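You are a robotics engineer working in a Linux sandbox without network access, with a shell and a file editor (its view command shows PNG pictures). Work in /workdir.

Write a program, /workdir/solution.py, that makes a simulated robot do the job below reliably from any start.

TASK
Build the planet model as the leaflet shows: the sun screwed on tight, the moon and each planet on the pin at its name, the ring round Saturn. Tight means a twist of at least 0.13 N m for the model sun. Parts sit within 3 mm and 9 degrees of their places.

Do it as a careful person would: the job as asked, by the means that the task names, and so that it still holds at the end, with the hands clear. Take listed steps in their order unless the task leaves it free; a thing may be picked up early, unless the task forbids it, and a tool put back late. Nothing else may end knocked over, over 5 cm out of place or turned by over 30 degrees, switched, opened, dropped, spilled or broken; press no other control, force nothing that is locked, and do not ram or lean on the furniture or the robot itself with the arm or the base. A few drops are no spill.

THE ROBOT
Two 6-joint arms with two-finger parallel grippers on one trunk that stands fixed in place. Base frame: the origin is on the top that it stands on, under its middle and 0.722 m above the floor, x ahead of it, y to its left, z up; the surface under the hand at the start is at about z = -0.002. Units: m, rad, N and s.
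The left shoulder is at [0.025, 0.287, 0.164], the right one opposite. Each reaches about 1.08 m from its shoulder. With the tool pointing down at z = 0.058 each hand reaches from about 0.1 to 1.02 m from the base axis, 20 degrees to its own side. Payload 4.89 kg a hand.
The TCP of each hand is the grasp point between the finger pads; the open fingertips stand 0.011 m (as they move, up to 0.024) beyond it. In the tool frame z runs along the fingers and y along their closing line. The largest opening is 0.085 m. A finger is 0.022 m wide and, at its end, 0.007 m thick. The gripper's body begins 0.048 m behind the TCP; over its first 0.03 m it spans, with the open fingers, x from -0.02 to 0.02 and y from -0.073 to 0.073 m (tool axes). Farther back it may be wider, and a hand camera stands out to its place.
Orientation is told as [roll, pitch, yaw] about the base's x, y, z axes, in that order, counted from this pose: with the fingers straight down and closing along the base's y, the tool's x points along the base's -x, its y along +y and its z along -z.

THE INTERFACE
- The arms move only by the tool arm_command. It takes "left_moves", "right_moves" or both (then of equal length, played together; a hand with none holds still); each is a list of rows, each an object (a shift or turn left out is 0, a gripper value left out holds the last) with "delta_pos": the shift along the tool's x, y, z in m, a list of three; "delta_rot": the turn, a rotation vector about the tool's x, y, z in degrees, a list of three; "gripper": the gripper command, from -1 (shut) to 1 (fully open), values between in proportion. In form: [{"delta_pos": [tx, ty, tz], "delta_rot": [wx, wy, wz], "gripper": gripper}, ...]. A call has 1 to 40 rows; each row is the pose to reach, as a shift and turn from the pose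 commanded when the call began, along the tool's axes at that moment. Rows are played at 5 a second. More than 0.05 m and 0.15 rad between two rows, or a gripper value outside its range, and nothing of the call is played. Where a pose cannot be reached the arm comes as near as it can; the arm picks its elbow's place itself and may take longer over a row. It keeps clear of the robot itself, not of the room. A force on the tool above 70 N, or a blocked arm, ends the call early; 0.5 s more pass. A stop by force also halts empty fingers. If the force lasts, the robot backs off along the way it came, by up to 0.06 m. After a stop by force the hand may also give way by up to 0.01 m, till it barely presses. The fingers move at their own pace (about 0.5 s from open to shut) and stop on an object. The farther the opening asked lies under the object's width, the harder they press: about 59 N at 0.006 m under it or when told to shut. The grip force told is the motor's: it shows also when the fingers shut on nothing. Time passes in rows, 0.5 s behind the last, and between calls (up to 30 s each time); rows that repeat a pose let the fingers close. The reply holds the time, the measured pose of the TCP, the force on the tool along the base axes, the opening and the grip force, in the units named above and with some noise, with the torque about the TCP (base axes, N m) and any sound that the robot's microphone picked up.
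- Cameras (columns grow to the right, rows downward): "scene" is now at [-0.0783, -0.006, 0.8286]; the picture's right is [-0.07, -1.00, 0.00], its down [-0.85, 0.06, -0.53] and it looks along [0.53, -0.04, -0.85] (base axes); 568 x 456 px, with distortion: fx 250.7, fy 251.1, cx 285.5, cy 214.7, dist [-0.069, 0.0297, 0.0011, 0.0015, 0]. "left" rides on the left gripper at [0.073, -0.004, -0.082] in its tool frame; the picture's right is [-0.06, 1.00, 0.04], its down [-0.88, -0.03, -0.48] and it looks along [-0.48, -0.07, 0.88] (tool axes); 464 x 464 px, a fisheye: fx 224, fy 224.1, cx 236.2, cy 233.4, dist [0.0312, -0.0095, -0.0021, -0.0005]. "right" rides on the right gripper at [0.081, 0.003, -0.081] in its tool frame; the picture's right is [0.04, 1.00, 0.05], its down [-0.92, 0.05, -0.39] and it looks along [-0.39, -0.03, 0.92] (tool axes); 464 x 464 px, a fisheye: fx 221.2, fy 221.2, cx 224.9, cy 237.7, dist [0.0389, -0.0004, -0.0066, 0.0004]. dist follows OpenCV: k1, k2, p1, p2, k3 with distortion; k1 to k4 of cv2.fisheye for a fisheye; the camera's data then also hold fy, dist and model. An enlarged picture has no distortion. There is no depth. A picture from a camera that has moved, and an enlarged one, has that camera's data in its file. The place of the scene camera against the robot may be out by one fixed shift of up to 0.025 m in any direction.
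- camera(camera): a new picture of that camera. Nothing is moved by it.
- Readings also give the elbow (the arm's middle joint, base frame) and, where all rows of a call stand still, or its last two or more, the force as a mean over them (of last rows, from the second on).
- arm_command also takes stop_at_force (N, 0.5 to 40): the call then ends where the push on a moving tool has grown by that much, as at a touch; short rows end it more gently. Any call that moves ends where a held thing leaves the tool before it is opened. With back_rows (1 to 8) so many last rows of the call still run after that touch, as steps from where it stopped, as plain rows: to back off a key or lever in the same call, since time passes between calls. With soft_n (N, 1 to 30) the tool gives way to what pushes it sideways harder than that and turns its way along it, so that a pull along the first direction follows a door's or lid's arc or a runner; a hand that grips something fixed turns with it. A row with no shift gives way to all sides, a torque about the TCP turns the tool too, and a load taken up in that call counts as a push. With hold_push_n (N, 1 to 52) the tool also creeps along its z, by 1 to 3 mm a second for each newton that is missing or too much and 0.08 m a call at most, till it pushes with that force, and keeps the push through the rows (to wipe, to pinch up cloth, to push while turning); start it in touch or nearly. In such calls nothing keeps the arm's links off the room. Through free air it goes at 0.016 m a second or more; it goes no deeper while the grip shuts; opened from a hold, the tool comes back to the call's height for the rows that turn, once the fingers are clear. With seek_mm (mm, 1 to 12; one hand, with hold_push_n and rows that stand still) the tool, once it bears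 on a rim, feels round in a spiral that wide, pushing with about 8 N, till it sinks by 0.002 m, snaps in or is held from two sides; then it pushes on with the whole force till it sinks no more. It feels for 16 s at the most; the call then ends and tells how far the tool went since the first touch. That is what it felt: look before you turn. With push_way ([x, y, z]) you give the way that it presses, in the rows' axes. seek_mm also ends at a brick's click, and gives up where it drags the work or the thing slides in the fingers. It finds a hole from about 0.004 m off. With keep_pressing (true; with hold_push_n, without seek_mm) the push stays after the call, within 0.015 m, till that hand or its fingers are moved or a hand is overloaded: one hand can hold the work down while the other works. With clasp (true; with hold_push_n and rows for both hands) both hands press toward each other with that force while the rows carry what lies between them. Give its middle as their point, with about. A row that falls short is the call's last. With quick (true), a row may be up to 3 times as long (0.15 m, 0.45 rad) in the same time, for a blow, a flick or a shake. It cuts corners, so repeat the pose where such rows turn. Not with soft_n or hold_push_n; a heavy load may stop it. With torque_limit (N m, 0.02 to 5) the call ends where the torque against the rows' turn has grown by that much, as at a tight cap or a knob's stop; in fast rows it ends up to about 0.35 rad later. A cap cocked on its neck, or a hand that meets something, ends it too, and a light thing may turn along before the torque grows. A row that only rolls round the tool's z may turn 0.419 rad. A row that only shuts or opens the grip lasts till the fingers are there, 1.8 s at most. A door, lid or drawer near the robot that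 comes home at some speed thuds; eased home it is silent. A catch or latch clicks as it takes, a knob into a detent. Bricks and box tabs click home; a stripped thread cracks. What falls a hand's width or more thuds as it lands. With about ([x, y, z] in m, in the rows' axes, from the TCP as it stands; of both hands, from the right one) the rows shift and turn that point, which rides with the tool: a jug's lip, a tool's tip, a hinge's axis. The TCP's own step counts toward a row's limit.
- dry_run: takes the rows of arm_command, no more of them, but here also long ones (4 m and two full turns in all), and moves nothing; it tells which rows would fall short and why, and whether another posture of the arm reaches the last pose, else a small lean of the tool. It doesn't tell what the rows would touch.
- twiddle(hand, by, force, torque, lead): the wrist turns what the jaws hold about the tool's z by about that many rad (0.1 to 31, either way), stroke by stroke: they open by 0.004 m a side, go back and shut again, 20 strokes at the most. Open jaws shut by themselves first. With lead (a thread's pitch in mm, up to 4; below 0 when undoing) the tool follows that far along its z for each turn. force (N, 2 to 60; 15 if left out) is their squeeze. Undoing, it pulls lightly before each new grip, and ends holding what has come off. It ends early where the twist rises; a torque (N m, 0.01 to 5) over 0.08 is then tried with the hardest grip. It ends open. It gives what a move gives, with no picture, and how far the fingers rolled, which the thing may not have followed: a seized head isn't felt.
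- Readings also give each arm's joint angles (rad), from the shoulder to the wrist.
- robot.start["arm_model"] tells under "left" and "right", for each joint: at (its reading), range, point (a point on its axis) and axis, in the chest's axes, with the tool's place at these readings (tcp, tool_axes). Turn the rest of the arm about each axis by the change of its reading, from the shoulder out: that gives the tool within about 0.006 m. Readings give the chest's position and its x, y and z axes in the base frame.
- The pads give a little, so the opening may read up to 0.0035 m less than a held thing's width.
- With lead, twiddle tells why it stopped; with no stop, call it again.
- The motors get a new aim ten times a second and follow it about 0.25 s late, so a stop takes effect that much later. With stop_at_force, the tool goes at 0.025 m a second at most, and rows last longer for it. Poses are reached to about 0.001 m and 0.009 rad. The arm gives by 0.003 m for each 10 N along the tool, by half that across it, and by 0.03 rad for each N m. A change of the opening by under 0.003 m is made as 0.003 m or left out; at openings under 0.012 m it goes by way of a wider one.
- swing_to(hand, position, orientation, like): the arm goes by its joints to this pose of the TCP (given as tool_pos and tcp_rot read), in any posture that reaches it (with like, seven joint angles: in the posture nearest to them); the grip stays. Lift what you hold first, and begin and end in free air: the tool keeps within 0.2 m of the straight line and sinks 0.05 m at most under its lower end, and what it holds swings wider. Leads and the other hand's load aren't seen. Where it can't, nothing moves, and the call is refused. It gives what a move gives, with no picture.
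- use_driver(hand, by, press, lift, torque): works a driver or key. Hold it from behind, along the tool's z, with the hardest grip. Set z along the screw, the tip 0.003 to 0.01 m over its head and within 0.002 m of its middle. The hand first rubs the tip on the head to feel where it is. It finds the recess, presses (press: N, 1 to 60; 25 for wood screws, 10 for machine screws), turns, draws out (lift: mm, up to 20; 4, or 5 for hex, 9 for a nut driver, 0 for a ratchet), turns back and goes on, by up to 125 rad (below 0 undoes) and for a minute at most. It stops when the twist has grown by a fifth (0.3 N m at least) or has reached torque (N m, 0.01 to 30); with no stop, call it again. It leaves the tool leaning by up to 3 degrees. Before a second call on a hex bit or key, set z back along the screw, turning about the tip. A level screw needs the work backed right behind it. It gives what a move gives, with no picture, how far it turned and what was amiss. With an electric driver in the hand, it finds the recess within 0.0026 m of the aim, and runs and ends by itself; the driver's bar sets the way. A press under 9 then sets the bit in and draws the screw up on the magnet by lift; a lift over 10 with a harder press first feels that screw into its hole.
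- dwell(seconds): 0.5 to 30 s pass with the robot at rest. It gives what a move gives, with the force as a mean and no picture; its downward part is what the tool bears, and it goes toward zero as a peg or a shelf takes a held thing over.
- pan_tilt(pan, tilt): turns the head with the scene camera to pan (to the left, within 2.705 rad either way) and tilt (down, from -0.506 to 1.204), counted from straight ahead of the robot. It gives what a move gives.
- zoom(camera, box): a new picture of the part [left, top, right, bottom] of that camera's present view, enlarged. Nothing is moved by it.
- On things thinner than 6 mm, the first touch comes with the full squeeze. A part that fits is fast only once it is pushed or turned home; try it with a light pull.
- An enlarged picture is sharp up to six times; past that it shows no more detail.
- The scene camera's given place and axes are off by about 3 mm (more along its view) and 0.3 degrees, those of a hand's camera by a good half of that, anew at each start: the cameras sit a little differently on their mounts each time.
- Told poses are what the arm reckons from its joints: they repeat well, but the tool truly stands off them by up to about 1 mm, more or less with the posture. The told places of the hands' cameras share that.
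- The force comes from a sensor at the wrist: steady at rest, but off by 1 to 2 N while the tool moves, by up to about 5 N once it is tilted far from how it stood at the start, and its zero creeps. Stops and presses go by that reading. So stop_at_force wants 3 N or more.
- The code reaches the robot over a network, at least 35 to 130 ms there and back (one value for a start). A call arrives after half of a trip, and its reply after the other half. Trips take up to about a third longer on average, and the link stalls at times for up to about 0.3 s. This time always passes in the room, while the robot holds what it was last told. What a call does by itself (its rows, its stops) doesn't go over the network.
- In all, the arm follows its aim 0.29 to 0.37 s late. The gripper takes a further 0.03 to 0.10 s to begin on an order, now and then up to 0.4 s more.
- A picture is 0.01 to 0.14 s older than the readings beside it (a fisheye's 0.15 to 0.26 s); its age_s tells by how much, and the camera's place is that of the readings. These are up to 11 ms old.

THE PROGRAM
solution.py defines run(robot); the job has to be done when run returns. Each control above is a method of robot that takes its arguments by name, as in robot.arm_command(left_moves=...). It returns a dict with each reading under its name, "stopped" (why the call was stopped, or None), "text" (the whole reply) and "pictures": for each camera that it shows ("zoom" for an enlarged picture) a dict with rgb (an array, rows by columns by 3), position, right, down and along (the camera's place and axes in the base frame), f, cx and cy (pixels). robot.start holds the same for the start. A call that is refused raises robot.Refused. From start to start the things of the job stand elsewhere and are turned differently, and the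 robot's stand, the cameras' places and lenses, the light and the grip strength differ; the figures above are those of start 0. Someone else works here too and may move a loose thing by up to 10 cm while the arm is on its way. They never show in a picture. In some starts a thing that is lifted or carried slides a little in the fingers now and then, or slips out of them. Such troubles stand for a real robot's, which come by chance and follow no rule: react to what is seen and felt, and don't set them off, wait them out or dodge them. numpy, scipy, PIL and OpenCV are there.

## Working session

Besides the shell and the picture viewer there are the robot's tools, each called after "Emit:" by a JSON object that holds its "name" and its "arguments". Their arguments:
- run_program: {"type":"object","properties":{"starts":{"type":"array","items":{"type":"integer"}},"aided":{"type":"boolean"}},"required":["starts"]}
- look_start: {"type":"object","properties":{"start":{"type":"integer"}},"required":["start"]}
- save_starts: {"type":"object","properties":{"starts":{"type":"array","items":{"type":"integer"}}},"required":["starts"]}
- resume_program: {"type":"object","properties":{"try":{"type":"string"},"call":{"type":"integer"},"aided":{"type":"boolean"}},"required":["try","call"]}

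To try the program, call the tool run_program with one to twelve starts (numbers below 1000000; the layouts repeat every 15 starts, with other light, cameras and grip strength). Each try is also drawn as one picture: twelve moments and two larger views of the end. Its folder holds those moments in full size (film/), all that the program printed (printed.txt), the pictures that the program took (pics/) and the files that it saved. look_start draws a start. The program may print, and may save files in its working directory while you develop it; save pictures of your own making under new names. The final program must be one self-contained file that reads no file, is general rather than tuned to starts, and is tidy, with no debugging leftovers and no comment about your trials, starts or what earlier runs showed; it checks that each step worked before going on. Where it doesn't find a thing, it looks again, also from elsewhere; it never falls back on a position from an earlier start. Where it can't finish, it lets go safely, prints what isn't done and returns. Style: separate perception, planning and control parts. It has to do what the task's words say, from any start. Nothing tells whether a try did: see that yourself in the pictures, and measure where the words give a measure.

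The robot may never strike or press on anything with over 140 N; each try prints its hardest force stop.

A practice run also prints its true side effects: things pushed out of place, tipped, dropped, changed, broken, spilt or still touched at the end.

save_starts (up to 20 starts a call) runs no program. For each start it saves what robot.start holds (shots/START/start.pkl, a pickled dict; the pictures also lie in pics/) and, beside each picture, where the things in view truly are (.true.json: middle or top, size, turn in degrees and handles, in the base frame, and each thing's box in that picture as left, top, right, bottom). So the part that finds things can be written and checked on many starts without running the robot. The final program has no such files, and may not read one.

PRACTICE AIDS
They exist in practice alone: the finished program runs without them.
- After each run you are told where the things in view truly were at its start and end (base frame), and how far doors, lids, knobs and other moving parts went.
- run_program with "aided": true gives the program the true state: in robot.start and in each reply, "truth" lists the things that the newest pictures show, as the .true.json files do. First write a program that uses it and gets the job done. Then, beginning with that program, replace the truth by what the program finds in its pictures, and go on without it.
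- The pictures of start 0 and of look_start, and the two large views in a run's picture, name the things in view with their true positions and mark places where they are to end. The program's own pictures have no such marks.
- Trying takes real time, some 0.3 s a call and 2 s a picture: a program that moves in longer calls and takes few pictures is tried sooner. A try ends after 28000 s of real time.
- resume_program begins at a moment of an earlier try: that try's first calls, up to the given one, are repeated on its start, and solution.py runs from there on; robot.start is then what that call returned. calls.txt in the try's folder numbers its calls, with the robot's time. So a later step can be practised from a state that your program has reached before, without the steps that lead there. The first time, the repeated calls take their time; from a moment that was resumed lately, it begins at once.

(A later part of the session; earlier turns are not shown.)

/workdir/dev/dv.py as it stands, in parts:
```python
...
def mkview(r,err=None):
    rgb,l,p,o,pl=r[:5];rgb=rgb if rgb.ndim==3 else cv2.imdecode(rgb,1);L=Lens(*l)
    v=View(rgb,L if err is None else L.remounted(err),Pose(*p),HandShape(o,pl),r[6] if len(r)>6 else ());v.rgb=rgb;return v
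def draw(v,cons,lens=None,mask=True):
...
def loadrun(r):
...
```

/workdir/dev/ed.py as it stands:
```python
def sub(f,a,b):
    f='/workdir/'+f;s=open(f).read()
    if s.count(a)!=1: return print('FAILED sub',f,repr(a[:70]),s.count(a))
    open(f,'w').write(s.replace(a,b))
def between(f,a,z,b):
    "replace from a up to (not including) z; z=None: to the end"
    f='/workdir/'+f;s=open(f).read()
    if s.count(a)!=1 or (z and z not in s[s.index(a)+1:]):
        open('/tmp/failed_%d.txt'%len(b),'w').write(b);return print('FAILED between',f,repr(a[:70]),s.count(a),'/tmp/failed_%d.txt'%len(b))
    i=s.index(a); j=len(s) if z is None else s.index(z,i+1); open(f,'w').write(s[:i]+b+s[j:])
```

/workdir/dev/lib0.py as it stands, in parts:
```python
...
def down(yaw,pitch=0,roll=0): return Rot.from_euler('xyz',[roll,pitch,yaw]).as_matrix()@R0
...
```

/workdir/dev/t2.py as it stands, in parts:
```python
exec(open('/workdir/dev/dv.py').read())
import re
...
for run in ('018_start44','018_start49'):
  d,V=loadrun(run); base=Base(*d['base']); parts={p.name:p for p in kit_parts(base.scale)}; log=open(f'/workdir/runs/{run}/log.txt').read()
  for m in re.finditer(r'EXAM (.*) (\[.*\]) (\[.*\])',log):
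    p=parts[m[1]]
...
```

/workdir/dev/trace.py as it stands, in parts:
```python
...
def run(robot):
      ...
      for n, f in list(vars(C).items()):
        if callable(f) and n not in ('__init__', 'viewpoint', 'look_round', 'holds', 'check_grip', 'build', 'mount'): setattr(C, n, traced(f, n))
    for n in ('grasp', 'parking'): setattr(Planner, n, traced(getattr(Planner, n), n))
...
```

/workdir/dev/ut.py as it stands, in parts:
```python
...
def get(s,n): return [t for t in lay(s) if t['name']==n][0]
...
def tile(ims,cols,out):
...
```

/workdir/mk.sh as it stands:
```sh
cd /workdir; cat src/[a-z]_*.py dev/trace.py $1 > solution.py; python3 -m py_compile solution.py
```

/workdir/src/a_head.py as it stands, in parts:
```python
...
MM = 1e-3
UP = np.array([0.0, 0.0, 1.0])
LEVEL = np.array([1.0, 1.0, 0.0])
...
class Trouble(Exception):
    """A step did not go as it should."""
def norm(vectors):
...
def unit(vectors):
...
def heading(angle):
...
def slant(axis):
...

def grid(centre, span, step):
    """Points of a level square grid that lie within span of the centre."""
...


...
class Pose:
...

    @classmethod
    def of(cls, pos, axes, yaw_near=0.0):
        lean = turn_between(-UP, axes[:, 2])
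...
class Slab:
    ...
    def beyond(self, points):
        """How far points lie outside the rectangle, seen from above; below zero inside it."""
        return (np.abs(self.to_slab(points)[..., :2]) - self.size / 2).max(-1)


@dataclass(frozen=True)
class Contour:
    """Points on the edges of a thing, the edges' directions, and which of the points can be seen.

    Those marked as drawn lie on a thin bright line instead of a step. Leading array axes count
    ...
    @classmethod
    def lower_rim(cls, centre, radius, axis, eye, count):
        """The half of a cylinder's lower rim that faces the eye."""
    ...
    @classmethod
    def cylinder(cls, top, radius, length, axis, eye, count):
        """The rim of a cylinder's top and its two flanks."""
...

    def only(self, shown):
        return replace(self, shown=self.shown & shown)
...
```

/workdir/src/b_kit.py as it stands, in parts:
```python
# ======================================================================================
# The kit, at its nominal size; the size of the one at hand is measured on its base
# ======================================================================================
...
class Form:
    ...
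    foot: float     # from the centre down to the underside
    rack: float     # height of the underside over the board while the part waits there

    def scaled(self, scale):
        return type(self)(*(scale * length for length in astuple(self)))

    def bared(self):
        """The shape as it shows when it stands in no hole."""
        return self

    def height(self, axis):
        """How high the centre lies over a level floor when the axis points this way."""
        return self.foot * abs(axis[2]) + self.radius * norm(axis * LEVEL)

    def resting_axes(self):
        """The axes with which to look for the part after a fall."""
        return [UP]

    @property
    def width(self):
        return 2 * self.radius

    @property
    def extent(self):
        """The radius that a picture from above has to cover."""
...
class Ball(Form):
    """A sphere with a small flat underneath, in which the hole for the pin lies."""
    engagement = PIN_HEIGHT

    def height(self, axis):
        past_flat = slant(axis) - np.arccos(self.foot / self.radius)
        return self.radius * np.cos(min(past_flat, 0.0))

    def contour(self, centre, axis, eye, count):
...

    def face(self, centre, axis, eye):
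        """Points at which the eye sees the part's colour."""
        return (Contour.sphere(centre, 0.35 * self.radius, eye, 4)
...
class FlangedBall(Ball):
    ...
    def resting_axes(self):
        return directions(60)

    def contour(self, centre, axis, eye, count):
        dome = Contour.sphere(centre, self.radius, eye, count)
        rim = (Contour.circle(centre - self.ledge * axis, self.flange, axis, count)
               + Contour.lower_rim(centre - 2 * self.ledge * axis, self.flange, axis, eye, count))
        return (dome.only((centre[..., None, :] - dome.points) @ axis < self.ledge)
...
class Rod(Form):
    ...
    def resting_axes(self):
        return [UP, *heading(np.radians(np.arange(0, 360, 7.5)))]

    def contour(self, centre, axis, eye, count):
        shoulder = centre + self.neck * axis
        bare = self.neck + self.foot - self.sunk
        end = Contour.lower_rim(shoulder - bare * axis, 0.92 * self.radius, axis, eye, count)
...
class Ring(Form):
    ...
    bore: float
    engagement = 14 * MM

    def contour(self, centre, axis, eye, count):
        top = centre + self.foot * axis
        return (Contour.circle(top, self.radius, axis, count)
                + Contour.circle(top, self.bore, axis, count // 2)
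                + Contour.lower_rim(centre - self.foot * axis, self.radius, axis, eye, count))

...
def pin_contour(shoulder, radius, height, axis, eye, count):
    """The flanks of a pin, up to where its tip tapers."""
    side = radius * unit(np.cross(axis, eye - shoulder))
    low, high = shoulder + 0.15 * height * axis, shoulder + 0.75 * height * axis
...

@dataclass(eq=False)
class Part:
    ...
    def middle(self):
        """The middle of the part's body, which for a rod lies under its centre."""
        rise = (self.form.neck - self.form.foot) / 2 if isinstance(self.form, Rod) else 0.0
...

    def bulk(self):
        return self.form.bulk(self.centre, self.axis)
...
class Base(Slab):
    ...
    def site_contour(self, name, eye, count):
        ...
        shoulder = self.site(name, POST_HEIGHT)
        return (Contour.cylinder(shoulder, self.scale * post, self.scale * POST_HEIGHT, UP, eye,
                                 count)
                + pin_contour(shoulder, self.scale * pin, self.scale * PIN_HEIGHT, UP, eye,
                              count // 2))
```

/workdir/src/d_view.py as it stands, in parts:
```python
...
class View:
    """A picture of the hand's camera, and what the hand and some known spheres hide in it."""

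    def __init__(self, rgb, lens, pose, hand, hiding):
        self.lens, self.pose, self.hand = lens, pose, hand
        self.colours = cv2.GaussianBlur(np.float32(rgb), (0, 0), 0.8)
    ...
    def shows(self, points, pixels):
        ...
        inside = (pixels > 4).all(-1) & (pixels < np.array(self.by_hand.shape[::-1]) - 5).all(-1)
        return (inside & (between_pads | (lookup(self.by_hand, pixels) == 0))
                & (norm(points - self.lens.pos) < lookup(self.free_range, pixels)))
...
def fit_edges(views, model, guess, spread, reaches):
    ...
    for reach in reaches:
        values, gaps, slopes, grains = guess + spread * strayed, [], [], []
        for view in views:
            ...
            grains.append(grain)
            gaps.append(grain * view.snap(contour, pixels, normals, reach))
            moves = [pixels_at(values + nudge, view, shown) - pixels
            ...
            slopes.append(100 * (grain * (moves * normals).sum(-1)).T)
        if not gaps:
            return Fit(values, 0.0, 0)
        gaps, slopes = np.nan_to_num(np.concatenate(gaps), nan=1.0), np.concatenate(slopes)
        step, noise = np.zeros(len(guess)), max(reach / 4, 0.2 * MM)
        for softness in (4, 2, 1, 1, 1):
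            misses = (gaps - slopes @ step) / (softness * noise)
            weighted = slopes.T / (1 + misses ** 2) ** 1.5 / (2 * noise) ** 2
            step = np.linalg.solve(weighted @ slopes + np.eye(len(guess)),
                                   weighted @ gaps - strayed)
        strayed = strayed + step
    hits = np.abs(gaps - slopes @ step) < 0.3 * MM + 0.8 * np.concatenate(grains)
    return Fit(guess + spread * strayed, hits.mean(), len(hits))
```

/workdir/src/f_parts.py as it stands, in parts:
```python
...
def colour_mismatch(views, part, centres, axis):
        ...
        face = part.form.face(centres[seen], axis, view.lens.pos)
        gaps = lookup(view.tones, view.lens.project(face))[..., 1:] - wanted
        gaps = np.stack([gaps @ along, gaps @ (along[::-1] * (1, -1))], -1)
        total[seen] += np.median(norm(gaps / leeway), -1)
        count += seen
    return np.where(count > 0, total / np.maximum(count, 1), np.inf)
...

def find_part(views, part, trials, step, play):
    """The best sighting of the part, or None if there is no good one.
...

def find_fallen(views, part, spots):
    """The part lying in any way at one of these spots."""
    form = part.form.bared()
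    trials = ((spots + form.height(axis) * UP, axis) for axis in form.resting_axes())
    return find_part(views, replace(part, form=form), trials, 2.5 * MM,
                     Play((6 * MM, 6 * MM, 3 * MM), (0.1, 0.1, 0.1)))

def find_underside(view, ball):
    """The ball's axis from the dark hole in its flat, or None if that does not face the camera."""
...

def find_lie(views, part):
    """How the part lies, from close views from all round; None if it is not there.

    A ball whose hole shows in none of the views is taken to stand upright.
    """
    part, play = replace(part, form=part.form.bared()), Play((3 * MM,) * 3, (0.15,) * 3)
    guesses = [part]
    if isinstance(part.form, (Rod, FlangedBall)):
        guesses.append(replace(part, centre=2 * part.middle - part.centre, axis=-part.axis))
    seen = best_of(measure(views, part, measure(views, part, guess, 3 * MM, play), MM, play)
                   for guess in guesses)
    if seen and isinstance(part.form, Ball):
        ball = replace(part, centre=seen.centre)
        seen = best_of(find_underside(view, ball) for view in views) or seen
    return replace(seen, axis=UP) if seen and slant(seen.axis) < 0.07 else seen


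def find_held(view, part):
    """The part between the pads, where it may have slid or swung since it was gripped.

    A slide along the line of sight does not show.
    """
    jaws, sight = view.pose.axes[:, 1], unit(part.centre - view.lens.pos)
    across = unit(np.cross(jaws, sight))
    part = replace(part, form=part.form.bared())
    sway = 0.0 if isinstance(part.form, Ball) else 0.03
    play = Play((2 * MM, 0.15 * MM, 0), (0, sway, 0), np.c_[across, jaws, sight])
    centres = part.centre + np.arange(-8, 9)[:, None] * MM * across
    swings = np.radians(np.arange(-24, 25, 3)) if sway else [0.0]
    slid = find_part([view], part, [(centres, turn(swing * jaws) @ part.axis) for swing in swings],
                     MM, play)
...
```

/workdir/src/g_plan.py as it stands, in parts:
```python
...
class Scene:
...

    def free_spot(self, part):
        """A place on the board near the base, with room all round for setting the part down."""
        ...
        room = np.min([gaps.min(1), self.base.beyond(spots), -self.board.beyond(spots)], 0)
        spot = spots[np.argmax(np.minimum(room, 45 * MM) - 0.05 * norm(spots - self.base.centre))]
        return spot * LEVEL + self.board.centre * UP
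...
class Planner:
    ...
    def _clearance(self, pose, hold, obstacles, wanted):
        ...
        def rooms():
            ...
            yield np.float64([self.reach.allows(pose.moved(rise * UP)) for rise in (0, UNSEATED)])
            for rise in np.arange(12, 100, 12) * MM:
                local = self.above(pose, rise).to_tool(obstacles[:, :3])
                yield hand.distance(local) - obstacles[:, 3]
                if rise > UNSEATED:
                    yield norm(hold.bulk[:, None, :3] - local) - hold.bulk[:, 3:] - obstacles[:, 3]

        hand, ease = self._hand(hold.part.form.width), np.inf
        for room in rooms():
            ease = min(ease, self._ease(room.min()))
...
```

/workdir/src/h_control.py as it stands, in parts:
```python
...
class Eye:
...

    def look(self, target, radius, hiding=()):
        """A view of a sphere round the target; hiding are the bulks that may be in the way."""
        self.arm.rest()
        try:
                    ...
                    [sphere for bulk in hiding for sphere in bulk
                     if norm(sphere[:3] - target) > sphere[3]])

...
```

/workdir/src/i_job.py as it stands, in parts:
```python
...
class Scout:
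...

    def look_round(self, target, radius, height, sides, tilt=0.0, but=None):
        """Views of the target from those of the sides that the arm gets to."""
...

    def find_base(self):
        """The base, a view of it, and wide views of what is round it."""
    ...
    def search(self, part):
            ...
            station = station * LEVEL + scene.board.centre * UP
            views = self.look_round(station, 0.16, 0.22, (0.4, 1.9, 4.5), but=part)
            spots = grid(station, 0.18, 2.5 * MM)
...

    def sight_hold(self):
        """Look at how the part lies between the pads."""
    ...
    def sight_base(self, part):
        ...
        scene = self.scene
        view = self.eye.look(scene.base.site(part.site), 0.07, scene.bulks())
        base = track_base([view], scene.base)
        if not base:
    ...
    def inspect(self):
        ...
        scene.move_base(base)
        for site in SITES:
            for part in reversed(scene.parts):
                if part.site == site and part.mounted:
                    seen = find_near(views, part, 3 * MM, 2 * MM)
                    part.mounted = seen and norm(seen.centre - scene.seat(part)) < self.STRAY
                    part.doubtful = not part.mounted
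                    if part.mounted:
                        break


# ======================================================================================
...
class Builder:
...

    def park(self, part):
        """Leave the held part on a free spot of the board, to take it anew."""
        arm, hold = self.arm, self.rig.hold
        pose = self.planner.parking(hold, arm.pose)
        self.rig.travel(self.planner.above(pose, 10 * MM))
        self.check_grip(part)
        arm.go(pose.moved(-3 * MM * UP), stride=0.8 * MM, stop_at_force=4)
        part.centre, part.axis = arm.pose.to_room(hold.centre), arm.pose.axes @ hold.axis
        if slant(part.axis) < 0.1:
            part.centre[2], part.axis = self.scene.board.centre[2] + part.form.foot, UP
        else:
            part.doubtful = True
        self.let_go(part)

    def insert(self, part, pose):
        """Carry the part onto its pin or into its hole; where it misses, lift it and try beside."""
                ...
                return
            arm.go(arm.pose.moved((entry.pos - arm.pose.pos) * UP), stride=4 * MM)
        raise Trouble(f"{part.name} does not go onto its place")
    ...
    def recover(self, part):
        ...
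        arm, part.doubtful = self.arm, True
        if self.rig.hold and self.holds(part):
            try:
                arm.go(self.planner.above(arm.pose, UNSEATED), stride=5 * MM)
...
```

View /workdir/pics/a.png

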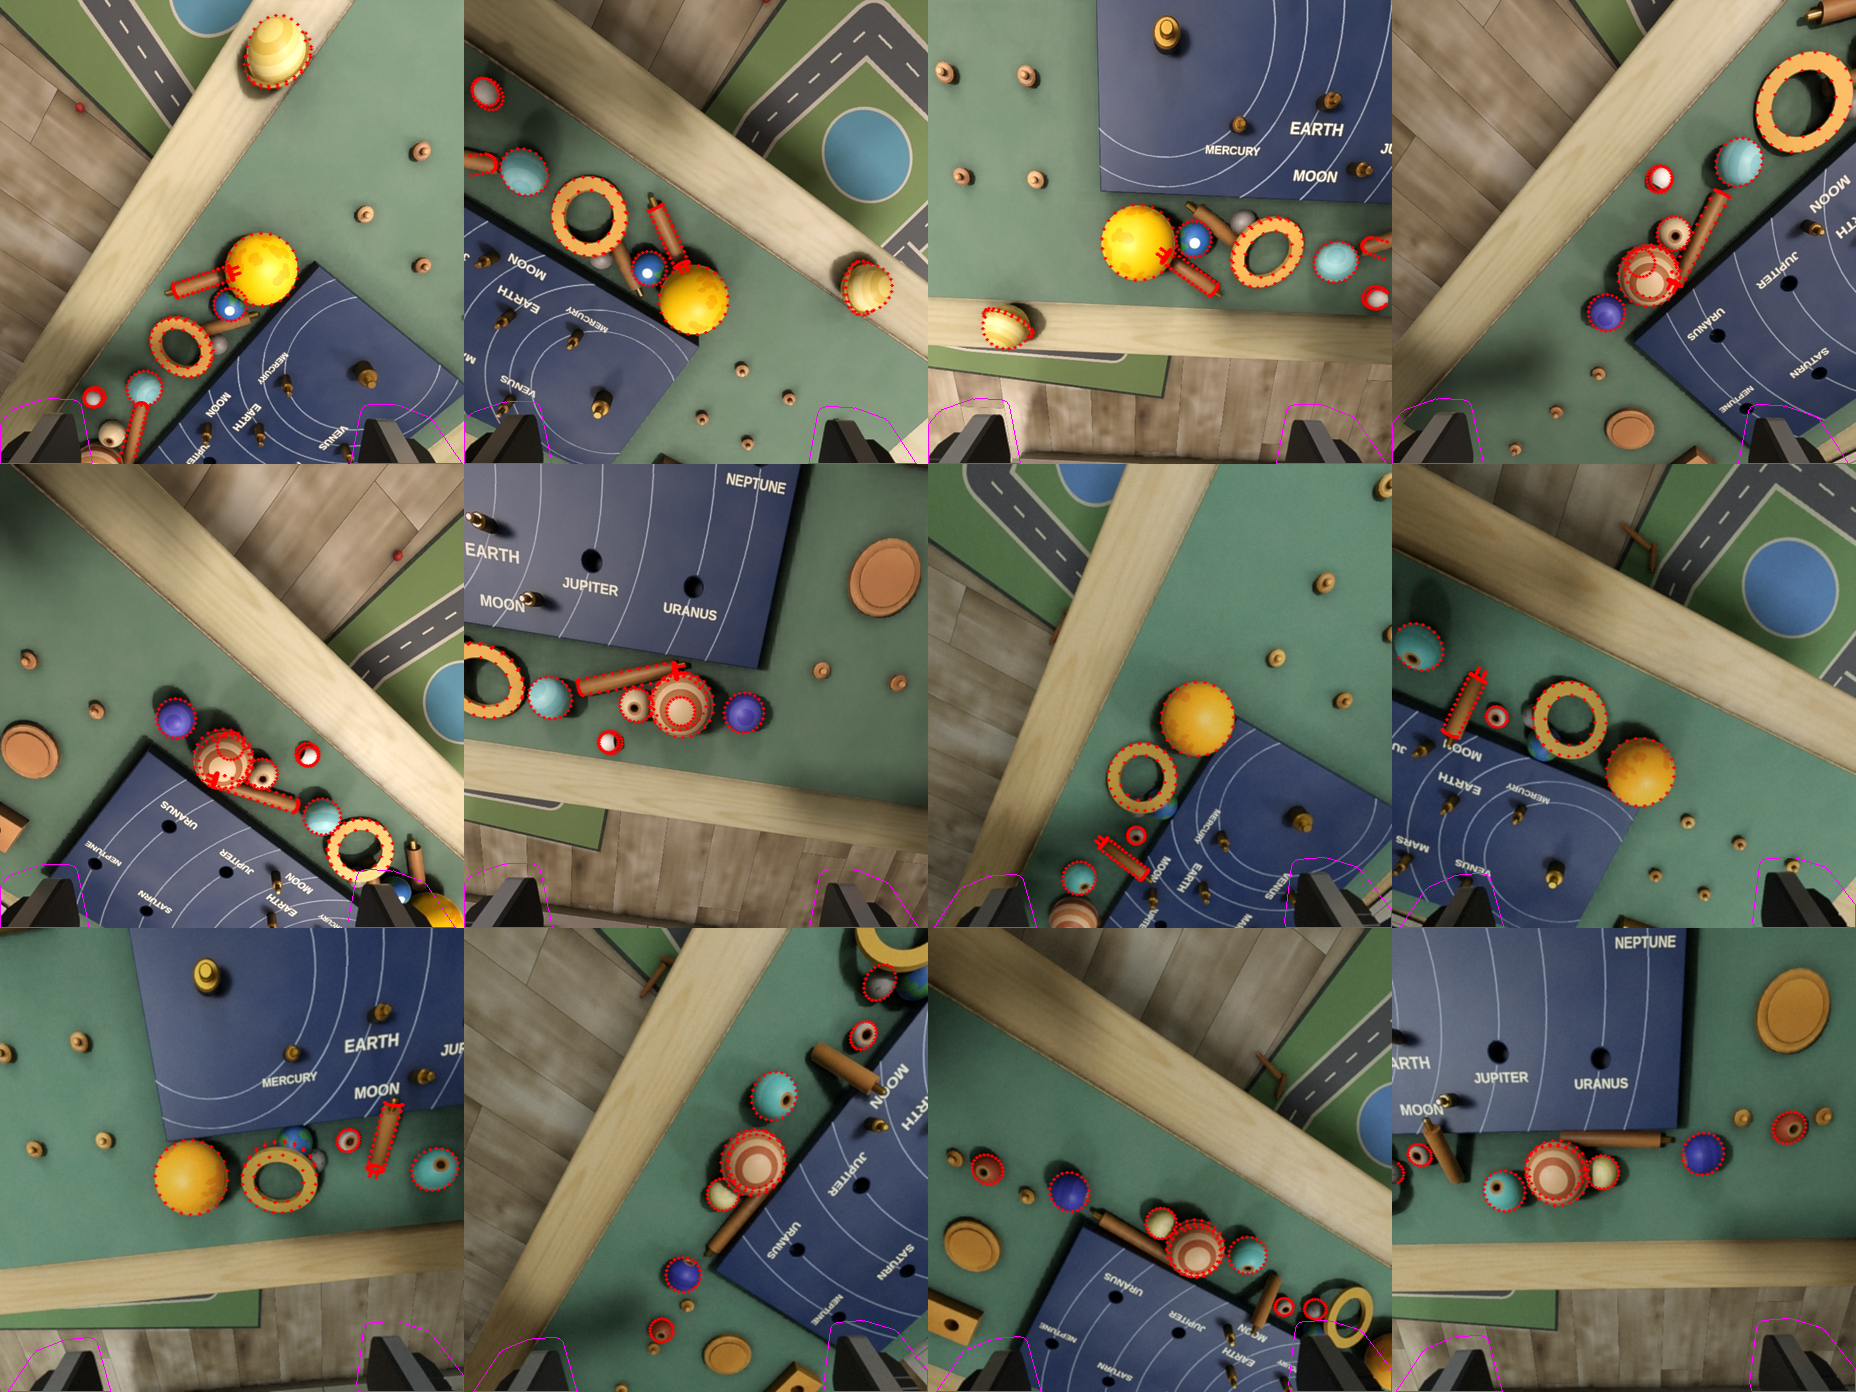

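```bash
cd /workdir && cat > /tmp/e.py <<'E'
exec(open('/workdir/dev/ed.py').read())
between('src/a_head.py','    def lower_rim(','    @classmethod\n    def segment','''    def rim(cls, centre, radius, normal, eye, count):
        """What shows of the rim of a cylinder's end, whose face looks along the normal."""
        rim = cls.circle(centre, radius, normal, count)
        near = ((rim.points - centre[..., None, :]) * (eye - rim.points)).sum(-1) > 0
        return rim.only(near | ((eye - rim.points) @ normal > 0))

''')
between('src/a_head.py','    def cylinder(','    def only(','''    def flanks(cls, start, end, radius, eye, count):
        """The two sides of a cylinder, unless it is seen end on."""
        across = np.cross(unit(end - start), eye - start)
        side = radius * unit(across)
        flanks = (cls.segment(start + side, end + side, count // 2)
                  + cls.segment(start - side, end - side, count // 2))
        return flanks.only(np.asarray(norm(across) > 3 * radius)[..., None])

''')
between('src/b_kit.py','''        shoulder = centre + self.neck * axis
        bare =''','    def face(self, centre, axis, eye):\n        return np.linspace','''        shoulder, end = centre + self.neck * axis, centre - (self.foot - self.sunk) * axis
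        return (Contour.flanks(shoulder, end, self.radius, eye, count)
                + Contour.rim(shoulder, self.radius, axis, eye, count // 2)
                + Contour.rim(end, 0.92 * self.radius, -axis, eye, count // 3).only(not self.sunk)
                + pin_contour(shoulder, self.pin_radius, self.pin_height, axis, eye, count // 3))

''')
sub('src/b_kit.py','Contour.lower_rim(centre - 2 * self.ledge * axis, self.flange, axis, eye, count)','Contour.rim(centre - 2 * self.ledge * axis, self.flange, -axis, eye, count)')
sub('src/b_kit.py','Contour.lower_rim(centre - self.foot * axis, self.radius, axis, eye, count)','Contour.rim(centre - self.foot * axis, self.radius, -axis, eye, count)')
sub('src/b_kit.py','Contour.circle(centre - self.ledge * axis, self.flange, axis, count)','Contour.rim(centre - self.ledge * axis, self.flange, axis, eye, count)')
between('src/b_kit.py','    side = radius * unit(np.cross(axis, eye - shoulder))','@dataclass(eq=False)','''    return Contour.flanks(shoulder + 0.15 * height * axis, shoulder + 0.75 * height * axis, radius,
                          eye, count)


''')
between('src/b_kit.py','        return (Contour.cylinder(shoulder, self.scale * post','                + pin_contour(shoulder, self.scale * pin','''        return (Contour.circle(shoulder, self.scale * post, UP, count)
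                + Contour.flanks(shoulder, self.site(name), self.scale * post, eye, count)
''')
sub('src/b_kit.py','np.arange(0, 360, 7.5)','np.arange(0, 360, 10)')
sub('src/b_kit.py','directions(60)','directions(40)')
sub('src/f_parts.py','''def find_fallen(views, part, spots):
    """The part lying in any way at one of these spots."""
    form = part.form.bared()
''','''def find_fallen(views, part, spots, step):
    """The part lying in any way at one of these spots, which are a step apart."""
    form = part.form.bared()
''')
sub('src/f_parts.py','trials, 2.5 * MM,','trials, step,')
E
python3 /tmp/e.py; grep -n "lower_rim\|cylinder(" src/*.py; cat > dev/t3.py <<'E'
exec(open('/workdir/dev/dv.py').read())
import re,resource
ims=[]
for run in sys.argv[1:]:
  d,V=loadrun(run); base=Base(*d['base']); parts={p.name:p for p in kit_parts(base.scale)}; log=open(f'/workdir/runs/{run}/log.txt').read()
  sc=Scene(base,Slab(*d['board']),list(parts.values()))
  lies={m[1]:(np.array(eval(m[2])),m[3]) for m in re.finditer(r'LIES (.*?) (\[.*?\]) .* (\d+)\n',log)}
  exam={m[1]:eval(m[3]) for m in re.finditer(r'EXAM (.*) (\[.*\]) (\[.*\])',log)}
  for m in re.finditer(r'STATION (\S+) (\[.*\])',log):
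    vs=[V[i] for i in eval(m[2])]; st=sc.board.to_room([float(m[1]),-0.11,0]); spots=grid(st,0.18,4*MM); spots[:,2]=sc.ground(spots)
    for p in parts.values():
        c=lies[p.name][0]
        if type(p.form) is Ball or norm(c-st)>0.17: continue
        t=time.time(); s=find_fallen(vs,p,spots,4*MM)
        if s: p.centre,p.axis=s.centre,s.axis
        rep=lambda s:s and (((p.middle-c)/MM).round().tolist(),round(np.degrees(slant(s.axis))),round(np.degrees(bearing(s.axis))),round(float(s.merit),2))
        print(p.name,lies[p.name][1],rep(s),'%.1fs'%(time.time()-t),end=' ')
        if s and norm(p.middle-c)<0.02:
            es=[V[i] for i in exam[p.name]]; s=find_lie(es,p)
            if s: p.centre,p.axis=s.centre,s.axis
            print('->',rep(s),end='')
            ims+=[cv2.resize(draw(v,[p.form.bared().contour(p.centre,p.axis,v.lens.pos,48)],mask=False),(230,230),interpolation=cv2.INTER_AREA) for v in es]
        print(flush=True)
tile(ims,8,'/workdir/pics/a.png')
E
python3 dev/t3.py 018_start44 018_start49
```

```text
the rod of Uranus 90 ([-41.0, 157.0, -15.0], 89, -48, 0.6) 12.1s 
the rod of Neptune 90 ([-79.0, 140.0, -15.0], 89, -48, 0.6) 12.3s 
Saturn 37 ([-1.0, 1.0, -1.0], 135, -9, 0.59) 22.5s -> None
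the ring 18 ([-0.0, 0.0, -1.0], 13, 82, 0.75) 0.5s -> ([-1.0, 0.0, -0.0], 18, 90, 0.98)
the rod of Saturn 90 ([3.0, -3.0, -1.0], 90, 157, 0.56) 11.8s -> ([3.0, -2.0, -1.0], 90, 153, 0.68)
the ring 18 ([-1.0, 1.0, -1.0], 17, 93, 0.9) 0.7s -> ([-1.0, 0.0, -0.0], 18, 90, 0.98)
the rod of Uranus 59 None 7.8s 
the ring 28 ([-2.0, -0.0, -7.0], 14, 2, 0.64) 0.5s -> None
the rod of Jupiter 90 ([2.0, -3.0, -1.0], 92, 137, 0.73) 7.8s -> None
the rod of Uranus 59 ([-103.0, 84.0, -14.0], 90, 136, 0.79) 8.3s 
```

View /workdir/pics/a.png

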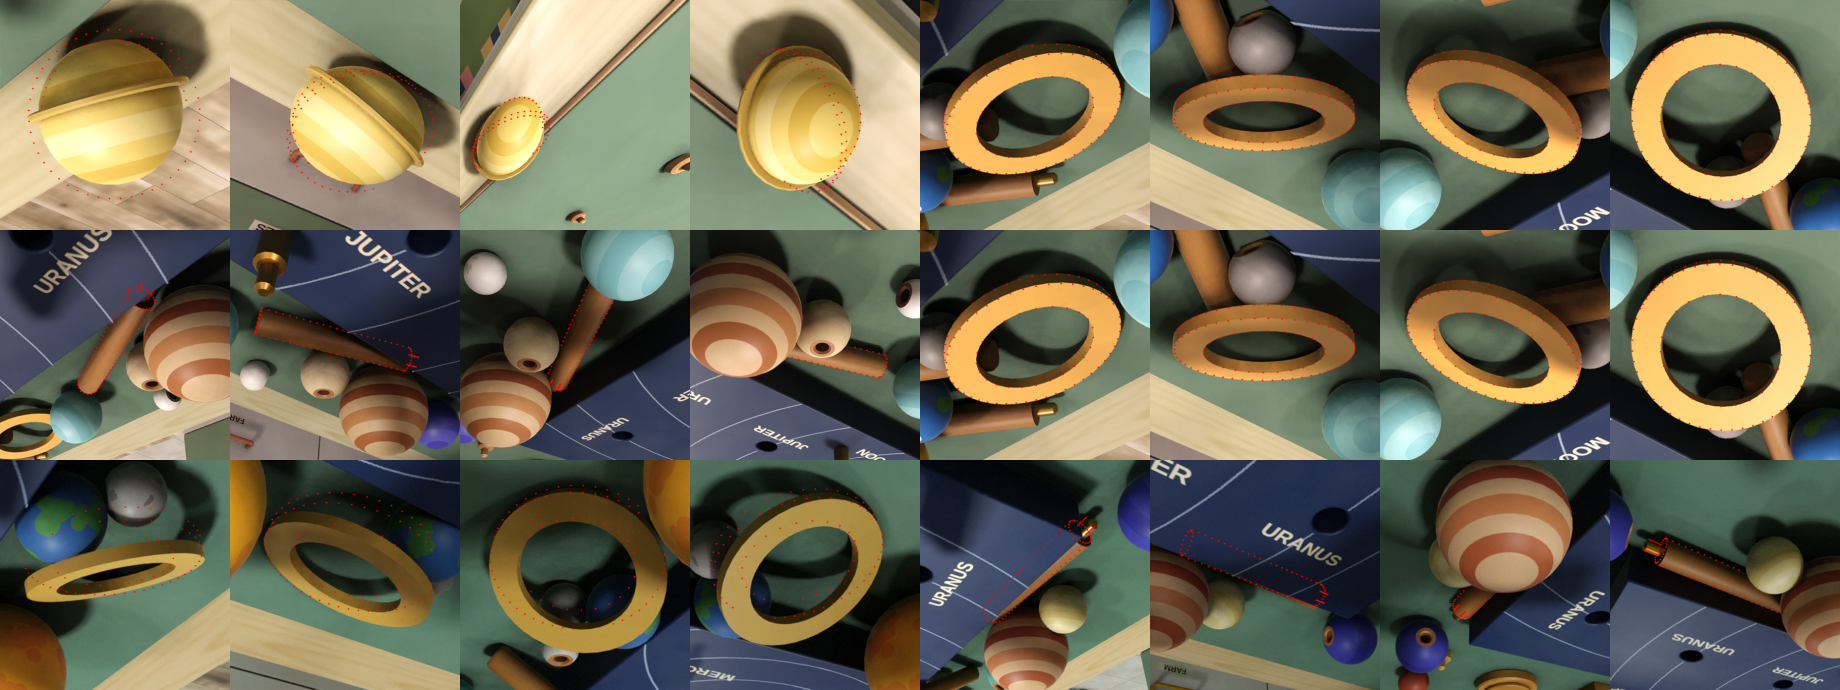

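```bash
cd /workdir && cat > /tmp/e.py <<'E'
exec(open('/workdir/dev/ed.py').read())
# forms
sub('src/b_kit.py','''    def resting_axes(self):
        return directions(40)

''','')
sub('src/b_kit.py','''        dome = Contour.sphere(centre, self.radius, eye, count)
''','''        dome = super().contour(centre, axis, eye, count)
''')
sub('src/b_kit.py','''        return [UP, *heading(np.radians(np.arange(0, 360, 10)))]''','''        level = heading(np.radians(np.arange(0, 360, 12)))
        return [UP, *level[:15], *unit(level + 0.45 * UP)]''')
sub('src/b_kit.py','''    engagement = 14 * MM

''','''    engagement = 14 * MM

    def resting_axes(self):
        return directions(80)[:14]

''')
between('src/f_parts.py','    part, play = replace(part, form=part.form.bared()), Play((3','    if seen and isinstance(part.form, Ball):','''    part = replace(part, form=part.form.bared())
    offsets = np.array(list(product((-3, 0, 3), repeat=3))) * MM
    axes = {Ball: [UP], Ring: directions(600)[:300]}.get(type(part.form), directions(900))
    trials = [(part.middle - part.form.waist * axis + offsets, axis) for axis in axes]
    seen = find_part(views, part, trials, 3 * MM, Play((3 * MM,) * 3, (0.15,) * 3))
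''')
between('src/b_kit.py','''        """The middle of the part's body''','    def bulk(self):','''        return self.centre + self.form.waist * self.axis

''')
sub('src/b_kit.py','''while the part waits there
''','''while the part waits there
    waist = 0.0     # from the centre up to the middle of the body
''')
sub('src/b_kit.py','''    def bared(self):
        return replace(self, sunk''','''    @property
    def waist(self):
        return (self.neck - self.foot) / 2

    def bared(self):
        return replace(self, sunk''')
between('src/f_parts.py','def find_fallen(','def find_underside(','''def find_fallen(views, part, spots):
    """Roughly, the part lying in any way at one of these spots."""
    form = part.form.bared()
    if isinstance(form, Ball):
        form = Ball(form.radius, form.radius, 0.0)
    trials = ((spots + form.height(axis) * UP - form.waist * axis * LEVEL, axis)
              for axis in form.resting_axes())
    return find_part(views, replace(part, form=form), trials, 3 * MM,
                     Play((6 * MM, 6 * MM, 1.5 * MM), (0.1, 0.1, 0.1)))


''')
# occlusion by the base
sub('src/d_view.py','''    """A picture of the hand's camera, and what the hand and some known spheres hide in it."""

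    def __init__(self, rgb, lens, pose, hand, hiding):
        self.lens, self.pose, self.hand = lens, pose, hand''','''    """A picture of the hand's camera, and what the hand, some spheres and the base hide in it."""

    def __init__(self, rgb, lens, pose, hand, hiding, base):
        self.lens, self.pose, self.hand, self.base = lens, pose, hand, base''')
sub('src/d_view.py','''        return (inside & (between''','''        if self.base:
            inside &= ~self.base.hides(points, self.lens.pos)
        return (inside & (between''')
sub('src/a_head.py','''- self.size / 2).max(-1)
''','''- self.size / 2).max(-1)

    def hides(self, points, eye):
        depth = self.centre[2] - points[..., 2:]
        crossings = points + (eye - points) * depth / (eye[2] - points[..., 2:])
        return (depth[..., 0] > 3 * MM) & (self.beyond(crossings) < 0)
''')
sub('src/h_control.py','''    def look(self, target, radius, hiding=()):
        """A view of a sphere round the target; hiding are the bulks that may be in the way."""
''','''    def look(self, target, radius, hiding=(), base=None):
        """A view of a sphere round the target; some bulks and the base may be in the way."""
''')
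sub('src/h_control.py','> sphere[3]])','> sphere[3]], base)')
sub('dev/dv.py',"r[6] if len(r)>6 else ())","r[6] if len(r)>6 else (),globals().get('base'))")
E
python3 /tmp/e.py; sed -i 's/0.18,4\*MM/0.18,3*MM/; s/spots,4\*MM)/spots)/; s/spots\[:,2\]=sc.ground(spots)/spots[:,2]=sc.ground(spots,4*MM); spots=spots[sc.ground(spots,-4*MM)==spots[:,2]]/' dev/t3.py; python3 dev/t3.py 018_start44 018_start49
```

```text
the rod of Uranus 90 ([38.0, 13.0, -0.0], 90, 99, 0.78) 29.3s 
the rod of Neptune 90 ([0.0, -4.0, -0.0], 90, 99, 0.78) 29.4s -> ([0.0, -4.0, -1.0], 90, 98, 0.9)
Saturn 37 ([-1.0, 1.0, -0.0], 0, 0, 0.93) 0.6s -> ([-1.0, -0.0, -1.0], 48, 14, 0.69)
the ring 18 ([-0.0, 1.0, 1.0], 18, 91, 0.83) 10.4s -> ([-1.0, 0.0, -0.0], 18, 90, 0.98)
the rod of Saturn 90 ([3.0, -3.0, -1.0], 90, 156, 0.57) 30.9s -> ([3.0, -2.0, -1.0], 90, 153, 0.88)
the ring 18 ([-1.0, 1.0, -0.0], 18, 96, 0.9) 11.5s -> ([-1.0, 0.0, -0.0], 18, 90, 0.98)
the rod of Uranus 59 ([2.0, 3.0, -4.0], 59, -130, 0.88) 18.5s -> ([2.0, 3.0, -3.0], 58, -130, 0.92)
the ring 28 ([-1.0, 0.0, -2.0], 28, 13, 0.89) 10.4s -> ([-1.0, -0.0, -1.0], 28, 13, 0.96)
the rod of Jupiter 90 ([2.0, -3.0, -1.0], 90, 136, 0.72) 18.5s -> ([3.0, -3.0, -1.0], 90, 136, 0.89)
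the rod of Uranus 59 ([2.0, 2.0, -4.0], 58, -130, 0.91) 19.5s -> ([2.0, 3.0, -3.0], 58, -130, 0.93)
```

```bash
cd /workdir && cat > /tmp/e.py <<'E'
exec(open('/workdir/dev/ed.py').read())
between('src/f_parts.py','def find_lie(','def find_held(','''def find_lie(views, part):
    """How the part lies, from close views from all round; None if it is not there.

    A plain ball whose hole shows in none of the views is taken to stand upright.
    """
    form = part.form.plain()
    offsets = np.array(list(product((-3, 0, 3), repeat=3))) * MM
    axes = {Ball: [UP], Ring: directions(600)[:300], Rod: directions(900)}[type(form)]
    trials = [(part.middle - form.waist * axis + offsets, axis) for axis in axes]
    seen = find_part(views, replace(part, form=form), trials, 3 * MM,
                     Play((3 * MM,) * 3, (0.15,) * 3))
    if not seen or seen.merit < CONVINCING + 0.1:
        return None
    if isinstance(part.form, FlangedBall):
        seen = find_part(views, part, [(seen.centre[None], axis) for axis in directions(2000)],
                         1.2 * MM, Play((0.3 * MM,) * 3, (0.1,) * 3))
    if seen and isinstance(form, Ball):
        ball = replace(part, centre=seen.centre)
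        seen = best_of(find_underside(view, ball) for view in views) or seen
    return replace(seen, axis=UP) if seen and slant(seen.axis) < 0.07 else seen


''')
sub('src/f_parts.py','''    form = part.form.bared()
    if isinstance(form, Ball):
        form = Ball(form.radius, form.radius, 0.0)
''','''    form = part.form.plain()
''')
sub('src/b_kit.py','''    def height(self, axis):
        """How high''','''    def plain(self):
        """The shape to look for when it is not known which way the part lies."""
        return self.bared()

    def height(self, axis):
        """How high''')
sub('src/b_kit.py','''    engagement = PIN_HEIGHT

''','''    engagement = PIN_HEIGHT

    def plain(self):
        return Ball(self.radius, self.radius, self.rack)

''')
# planner
sub('src/g_plan.py','''                    yield norm(hold.bulk[:, None, :3] - local) - hold.bulk[:, 3:] - obstacles[:, 3]

        hand, ease = self._hand(hold.part.form.width), np.inf
''','''                    yield gaps(hold.bulk, np.c_[local, obstacles[:, 3]])[:, ~beside]

        hand, ease = self._hand(hold.part.form.width), np.inf
''')
sub('src/g_plan.py','''            for rise in np.arange(12, 100, 12) * MM:
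''','''            load = np.c_[pose.to_room(hold.bulk[:, :3]), hold.bulk[:, 3]]
            beside = gaps(load, obstacles, LEVEL).min(0) < 2 * self.SCANT
            for rise in np.arange(12, 100, 12) * MM:
''')
sub('src/a_head.py','def grid(','''def gaps(some, others, along=(1, 1, 1)):
    """The table of gaps between some spheres and others, measured along the chosen axes."""
    return norm((some[:, None, :3] - others[:, :3]) * along) - some[:, 3:] - others[:, 3]


def grid(''')
between('src/g_plan.py','    def free_spot(','        spot = spots[np.argmax','''    def open_spots(self, centre, span, step):
        """Spots of the ground that are clear of its steps and of all parts whose place is known."""
        spots = grid(centre, span, step)
        spots[:, 2] = self.ground(spots, 4 * MM)
        spots = spots[self.ground(spots, -4 * MM) == spots[:, 2]]
        for bulk in self.bulks():
            spots = spots[gaps(spheres(spots + 10 * MM * UP, 3 * MM), bulk).min(1) > 0]
        return spots

    def has_room(self, part):
        """Whether the part can be where it seems to be: above the ground and in no other part."""
        overlaps = [gaps(part.bulk(), other.bulk()).min() < -4 * MM for other in self.parts
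                    if other.centre is not None and other.site != part.site]
        return part.middle[2] > self.ground(part.middle) and not any(overlaps)

    def free_spot(self, part):
        """A place on the board near the base, with room all round for setting the part down."""
        spots = grid(self.base.centre, 0.25, 5 * MM)
        room = np.min([gaps(spheres(spots, 0), self.obstacles(part), LEVEL).min(1),
                       self.base.beyond(spots), -self.board.beyond(spots)], 0)
''')
sub('src/d_view.py','values, gaps, slopes, grains =','values, shifts, slopes, grains =')
sub('src/d_view.py','gaps.append(','shifts.append(')
sub('src/d_view.py','if not gaps:','if not shifts:')
sub('src/d_view.py','gaps, slopes = np.nan_to_num(np.concatenate(gaps)','shifts, slopes = np.nan_to_num(np.concatenate(shifts)')
sub('src/d_view.py','misses = (gaps -','misses = (shifts -')
sub('src/d_view.py','weighted @ gaps','weighted @ shifts')
sub('src/d_view.py','np.abs(gaps -','np.abs(shifts -')
between('src/f_parts.py','        gaps = lookup(','        count += seen','''        off = lookup(view.tones, view.lens.project(face))[..., 1:] - wanted
        off = np.stack([off @ along, off @ (along[::-1] * (1, -1))], -1)
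        total[seen] += np.median(norm(off / leeway), -1)
''')
# job
between('src/i_job.py','    def look_round(','    def find_base(','''    def look(self, target, radius, but=None):
        """A view of the target, in which the base and all parts but one may hide things."""
        return self.eye.look(target, radius, self.scene.bulks(but), self.scene.base)

    def look_round(self, target, radius, height, sides, tilt=0.0, at=None):
        """Views of the target, or of a part at it, from those of the sides that the arm gets to."""
        views = []
        for side in sides:
            try:
                self.rig.travel(self.viewpoint(target, height, side, tilt))
            except Trouble:
                continue
            views.append(self.look(target, radius, at) if at else self.eye.look(target, radius))
        return views

''')
between('src/i_job.py','            views = self.look_round(station,','    def sight_hold(','''            views = self.look_round(station, 0.16, 0.22, (0.4, 1.9, 4.5), at=part)
            spots = scene.open_spots(station, 0.18, 3 * MM)
            on_pin = replace(part, centre=scene.seat(part) + 3 * MM * UP, axis=UP)
            sightings = (find_near(views, on_pin, 2 * MM, 4 * MM), find_racked(views, part, spots),
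                         find_fallen(views, part, spots))
            for seen in sorted(filter(None, sightings), key=lambda seen: -seen.merit):
                if self.examine(part, seen):
                    return
        raise Trouble(f"{part.name} is nowhere to be seen")

    def examine(self, part, seen):
        """Take a close look from all round at how the part lies; returns whether it is there."""
        def believe(seen):
            found = seen and replace(part, centre=seen.centre, axis=seen.axis)
            found = found and self.scene.has_room(found)
            part.centre, part.axis = (seen.centre, seen.axis) if found else (None, UP)
            return found

        if not believe(seen):
            return False
        views = self.look_round(part.middle, part.form.extent + 8 * MM, 0.06,
                                (3.6, 4.85, 6.1, 1.1, 2.35), tilt=0.5, at=part)
        return believe(find_lie(views, part))

    def sight_part(self, part):
        """Look at the part from where the hand hovers; returns how far it is from where it was."""
        view = self.look(part.centre, part.form.extent + 13 * MM, part)
        seen = find_near([view], part, 8 * MM, 0)
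        if not seen:
            raise Trouble(f"{part.name} is not where it was")
        shift, part.centre = seen.centre - part.centre, seen.centre
        return shift

''')
sub('src/i_job.py','''        view = self.eye.look(scene.base.site(part.site), 0.07, scene.bulks())
        base = track_base([view], scene.base)''','''        base = track_base([self.look(scene.base.site(part.site), 0.07)], scene.base)''')
between('src/i_job.py','        for site in SITES:\n','# ======================================================================================\n# The job: mounting','''        for site in SITES:
            for part in reversed(scene.parts):
                if part.site == site and part.centre is not None and scene.at_seat(part):
                    seen = find_near(views, part, 3 * MM, 2 * MM)
                    if seen and norm(seen.centre - scene.seat(part)) < self.STRAY:
                        break
                    part.mounted, part.doubtful = False, True


''')
between('src/i_job.py','    def park(','    def insert(','''    def park(self, part):
        """Leave the held part on a free spot of the board, to take it anew."""
        arm, hold = self.arm, self.rig.hold
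        pose = self.planner.parking(hold, arm.pose)
        self.rig.travel(self.planner.above(pose, 20 * MM))
        arm.go(pose.moved(-10 * MM * UP), stride=MM, stop_at_force=4)
        part.centre, part.axis = arm.pose.to_room(hold.centre), arm.pose.axes @ hold.axis
        if slant(part.axis) < 0.1 and self.holds(part):
            part.centre[2], part.axis = self.scene.board.centre[2] + part.form.foot, UP
        else:
            part.doubtful = True
        self.let_go(part)

''')
sub('src/i_job.py','arm.go(arm.pose.moved((entry.pos - arm.pose.pos) * UP), stride=4 * MM)','arm.go(arm.pose.moved((engagement + 6 * MM) * UP), stride=4 * MM)')
sub('src/i_job.py','        if self.rig.hold and self.holds(part):\n            try','        if self.rig.hold and arm.opening > 2.5 * MM:\n            try')
E
python3 /tmp/e.py; cat > dev/x_park.py <<'E'


def experiment(st, robot):
    k = int(robot.start['left_tool_pos'][0] * 1e4)
    def build(self):
        arm, sc, pl = self.arm, self.scene, self.planner
        balls = [p for p in sc.parts if isinstance(p.form, Ball)]
        for i, part in enumerate(balls):
            want = np.radians([35, 45, 55, 65, 80][(i + k) % 5] if i else 80)
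            try:
                ok = False
                for a in np.arange(0, 6.2, 0.8):
                    part.axis = turn(want * heading(a)) @ UP
                    try: g = pl.grasp(part)
                    except Trouble: continue
                    spot = sc.board.to_room([-0.2 + 0.4 * (i * 0.3 % 1), -0.115, part.form.radius])
                    if pl.setting(Hold.of(g, part), g, spot): ok = True; break
                if not ok or part.name == 'Saturn': part.axis = UP; continue
                self.grip(part)
                arm.go(pl.above(arm.pose, UNSEATED), stride=4 * MM)
                pose = pl.setting(self.rig.hold, arm.pose, spot)
                self.rig.travel(pl.above(pose, 20 * MM))
                arm.go(pose.moved(-10 * MM * UP), stride=MM, stop_at_force=4)
                tr = lambda: [(t['centre'], t.get('tilt')) for t in st['last'] if t['name'] == 'model ' + part.name.lower()]
                a = tr(); part.centre = spot; part.axis = UP
                self.let_go(part); b = tr(); arm.rest(8); arm.set_opening(FULL_OPENING)
                st['P']('PARKED', part.name, a, b, tr())
                if tr():
                    r = self.scout.examine(part, Sighting(np.array(tr()[0][0]), UP, 1))
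                    st['P']('PARKED ->', r, np.degrees(slant(part.axis)).round(), tr())
            except Trouble as t: print(t); self.let_go(part)
    Builder.build = build
E
sed -i "s/'viewpoint', 'look_round'/'viewpoint', 'look', 'look_round'/" dev/trace.py; sh mk.sh dev/x_park.py
```

```text
(no output)
```

Emit:
{"name": "run_program", "arguments": {"starts": [44,49], "aided": true}}

```text
start 44: the program ran to its end; ended at 586 s after 219 calls; force stops 0; side effects: none; picture: runs/020_start44/film.png
truly, at the start (base frame, m): model mercury middle [0.629, -0.222, 0.014], turned 8.0 degrees; model venus middle [0.272, 0.178, 0.017], turned -116.0 degrees; model earth middle [0.617, -0.303, 0.018], turned -110.0 degrees; model moon middle [0.232, 0.129, 0.012], turned -40.0 degrees; model mars middle [0.703, -0.305, 0.015], turned -47.0 degrees; long rod middle [0.534, -0.326, 0.042], turned -72.0 degrees; model jupiter middle [0.314, 0.132, 0.027], turned 132.0 degrees; long rod middle [0.238, 0.006, 0.042], turned -166.0 degrees; model saturn middle [0.664, -0.261, 0.023], turned 172.0 degrees; planet ring middle [0.29, 0.064, 0.008], turned 134.0 degrees; short rod middle [0.206, 0.042, 0.029], turned 33.0 degrees; model uranus middle [0.582, -0.264, 0.02], turned 178.0 degrees; short rod middle [0.566, -0.362, 0.029], turned -176.0 degrees; model neptune middle [0.352, 0.088, 0.019], turned -71.0 degrees; model sun middle [0.635, -0.351, 0.023], turned 165.0 degrees; leaflet middle [0.23, -0.314, 0.123], turned 124.0 degrees
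truly, at the end (base frame, m): model mercury middle [0.588, -0.087, 0.007], turned 25.0 degrees; model venus middle [0.272, 0.178, 0.017], turned -116.0 degrees; model earth middle [0.617, -0.303, 0.018], turned -110.0 degrees; model moon middle [0.617, -0.118, 0.005], turned -25.0 degrees; model mars middle [0.703, -0.305, 0.015], turned -47.0 degrees; long rod middle [0.534, -0.326, 0.042], turned -72.0 degrees; model jupiter middle [0.45, 0.057, 0.021], turned 126.0 degrees; long rod middle [0.238, 0.006, 0.042], turned -166.0 degrees; model saturn middle [0.664, -0.261, 0.023], turned 172.0 degrees; planet ring middle [0.29, 0.064, 0.008], turned 134.0 degrees; short rod middle [0.206, 0.042, 0.029], turned 33.0 degrees; model uranus middle [0.563, -0.073, 0.013], turned -165.0 degrees; short rod middle [0.566, -0.362, 0.029], turned -176.0 degrees; model neptune middle [0.48, 0.036, 0.012], turned 4.0 degrees; model sun middle [0.68, -0.17, 0.024], turned 160.0 degrees; green work board middle [0.447, -0.105, 0.002], turned 132.0 degrees
Not mounted: sun, Mercury, Venus, Earth, moon, Mars, the rod of Jupiter, the rod of Saturn, the rod of Uranus, the rod of Neptune, Jupiter, Saturn, Uranus, Neptune, the ring.

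start 49: the program ran to its end; ended at 643 s after 248 calls; force stops 0; side effects: none; picture: runs/020_start49/film.png
truly, at the start (base frame, m): model mercury middle [0.153, 0.155, 0.019], turned 113.0 degrees; model venus middle [0.588, -0.228, 0.022], turned -21.0 degrees; model earth middle [0.278, 0.129, 0.023], turned -158.0 degrees; model moon middle [0.589, -0.146, 0.018], turned 32.0 degrees; model mars middle [0.673, -0.219, 0.021], turned 168.0 degrees; long rod middle [0.508, -0.26, 0.048], turned -61.0 degrees; model jupiter middle [0.234, 0.167, 0.032], turned 139.0 degrees; long rod middle [0.544, -0.292, 0.048], turned -132.0 degrees; model saturn middle [0.629, -0.181, 0.028], turned 139.0 degrees; planet ring middle [0.218, 0.098, 0.014], turned 126.0 degrees; short rod middle [0.138, 0.065, 0.035], turned -149.0 degrees; model uranus middle [0.187, 0.209, 0.025], turned 160.0 degrees; short rod middle [0.174, 0.034, 0.035], turned 15.0 degrees; model neptune middle [0.548, -0.193, 0.025], turned 178.0 degrees; model sun middle [0.629, -0.318, 0.029], turned -95.0 degrees; planet model base middle [0.379, -0.07, 0.027], turned 139.0 degrees
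truly, at the end (base frame, m): model venus middle [0.441, 0.06, 0.015], turned -27.0 degrees; model earth middle [0.352, 0.144, 0.017], turned -162.0 degrees; model moon middle [0.589, -0.146, 0.018], turned 32.0 degrees; model mars middle [0.673, -0.219, 0.021], turned 168.0 degrees; long rod middle [0.508, -0.26, 0.048], turned -61.0 degrees; model jupiter middle [0.386, 0.115, 0.026], turned 161.0 degrees; long rod middle [0.544, -0.292, 0.048], turned -132.0 degrees; model saturn middle [0.629, -0.181, 0.028], turned 139.0 degrees; planet ring middle [0.218, 0.098, 0.014], turned 126.0 degrees; short rod middle [0.138, 0.065, 0.035], turned -149.0 degrees; model uranus middle [0.504, 0.006, 0.018], turned -121.0 degrees; short rod middle [0.174, 0.034, 0.035], turned 15.0 degrees; model neptune middle [0.414, 0.091, 0.018], turned -138.0 degrees; model sun middle [0.619, -0.096, 0.03], turned -38.0 degrees; green work board middle [0.395, -0.052, 0.008], turned 139.0 degrees; planet model base middle [0.379, -0.07, 0.027], turned 139.0 degrees
Not mounted: sun, Mercury, Venus, Earth, moon, Mars, the rod of Jupiter, the rod of Saturn, the rod of Uranus, the rod of Neptune, Jupiter, Saturn, Uranus, Neptune, the ring.
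```

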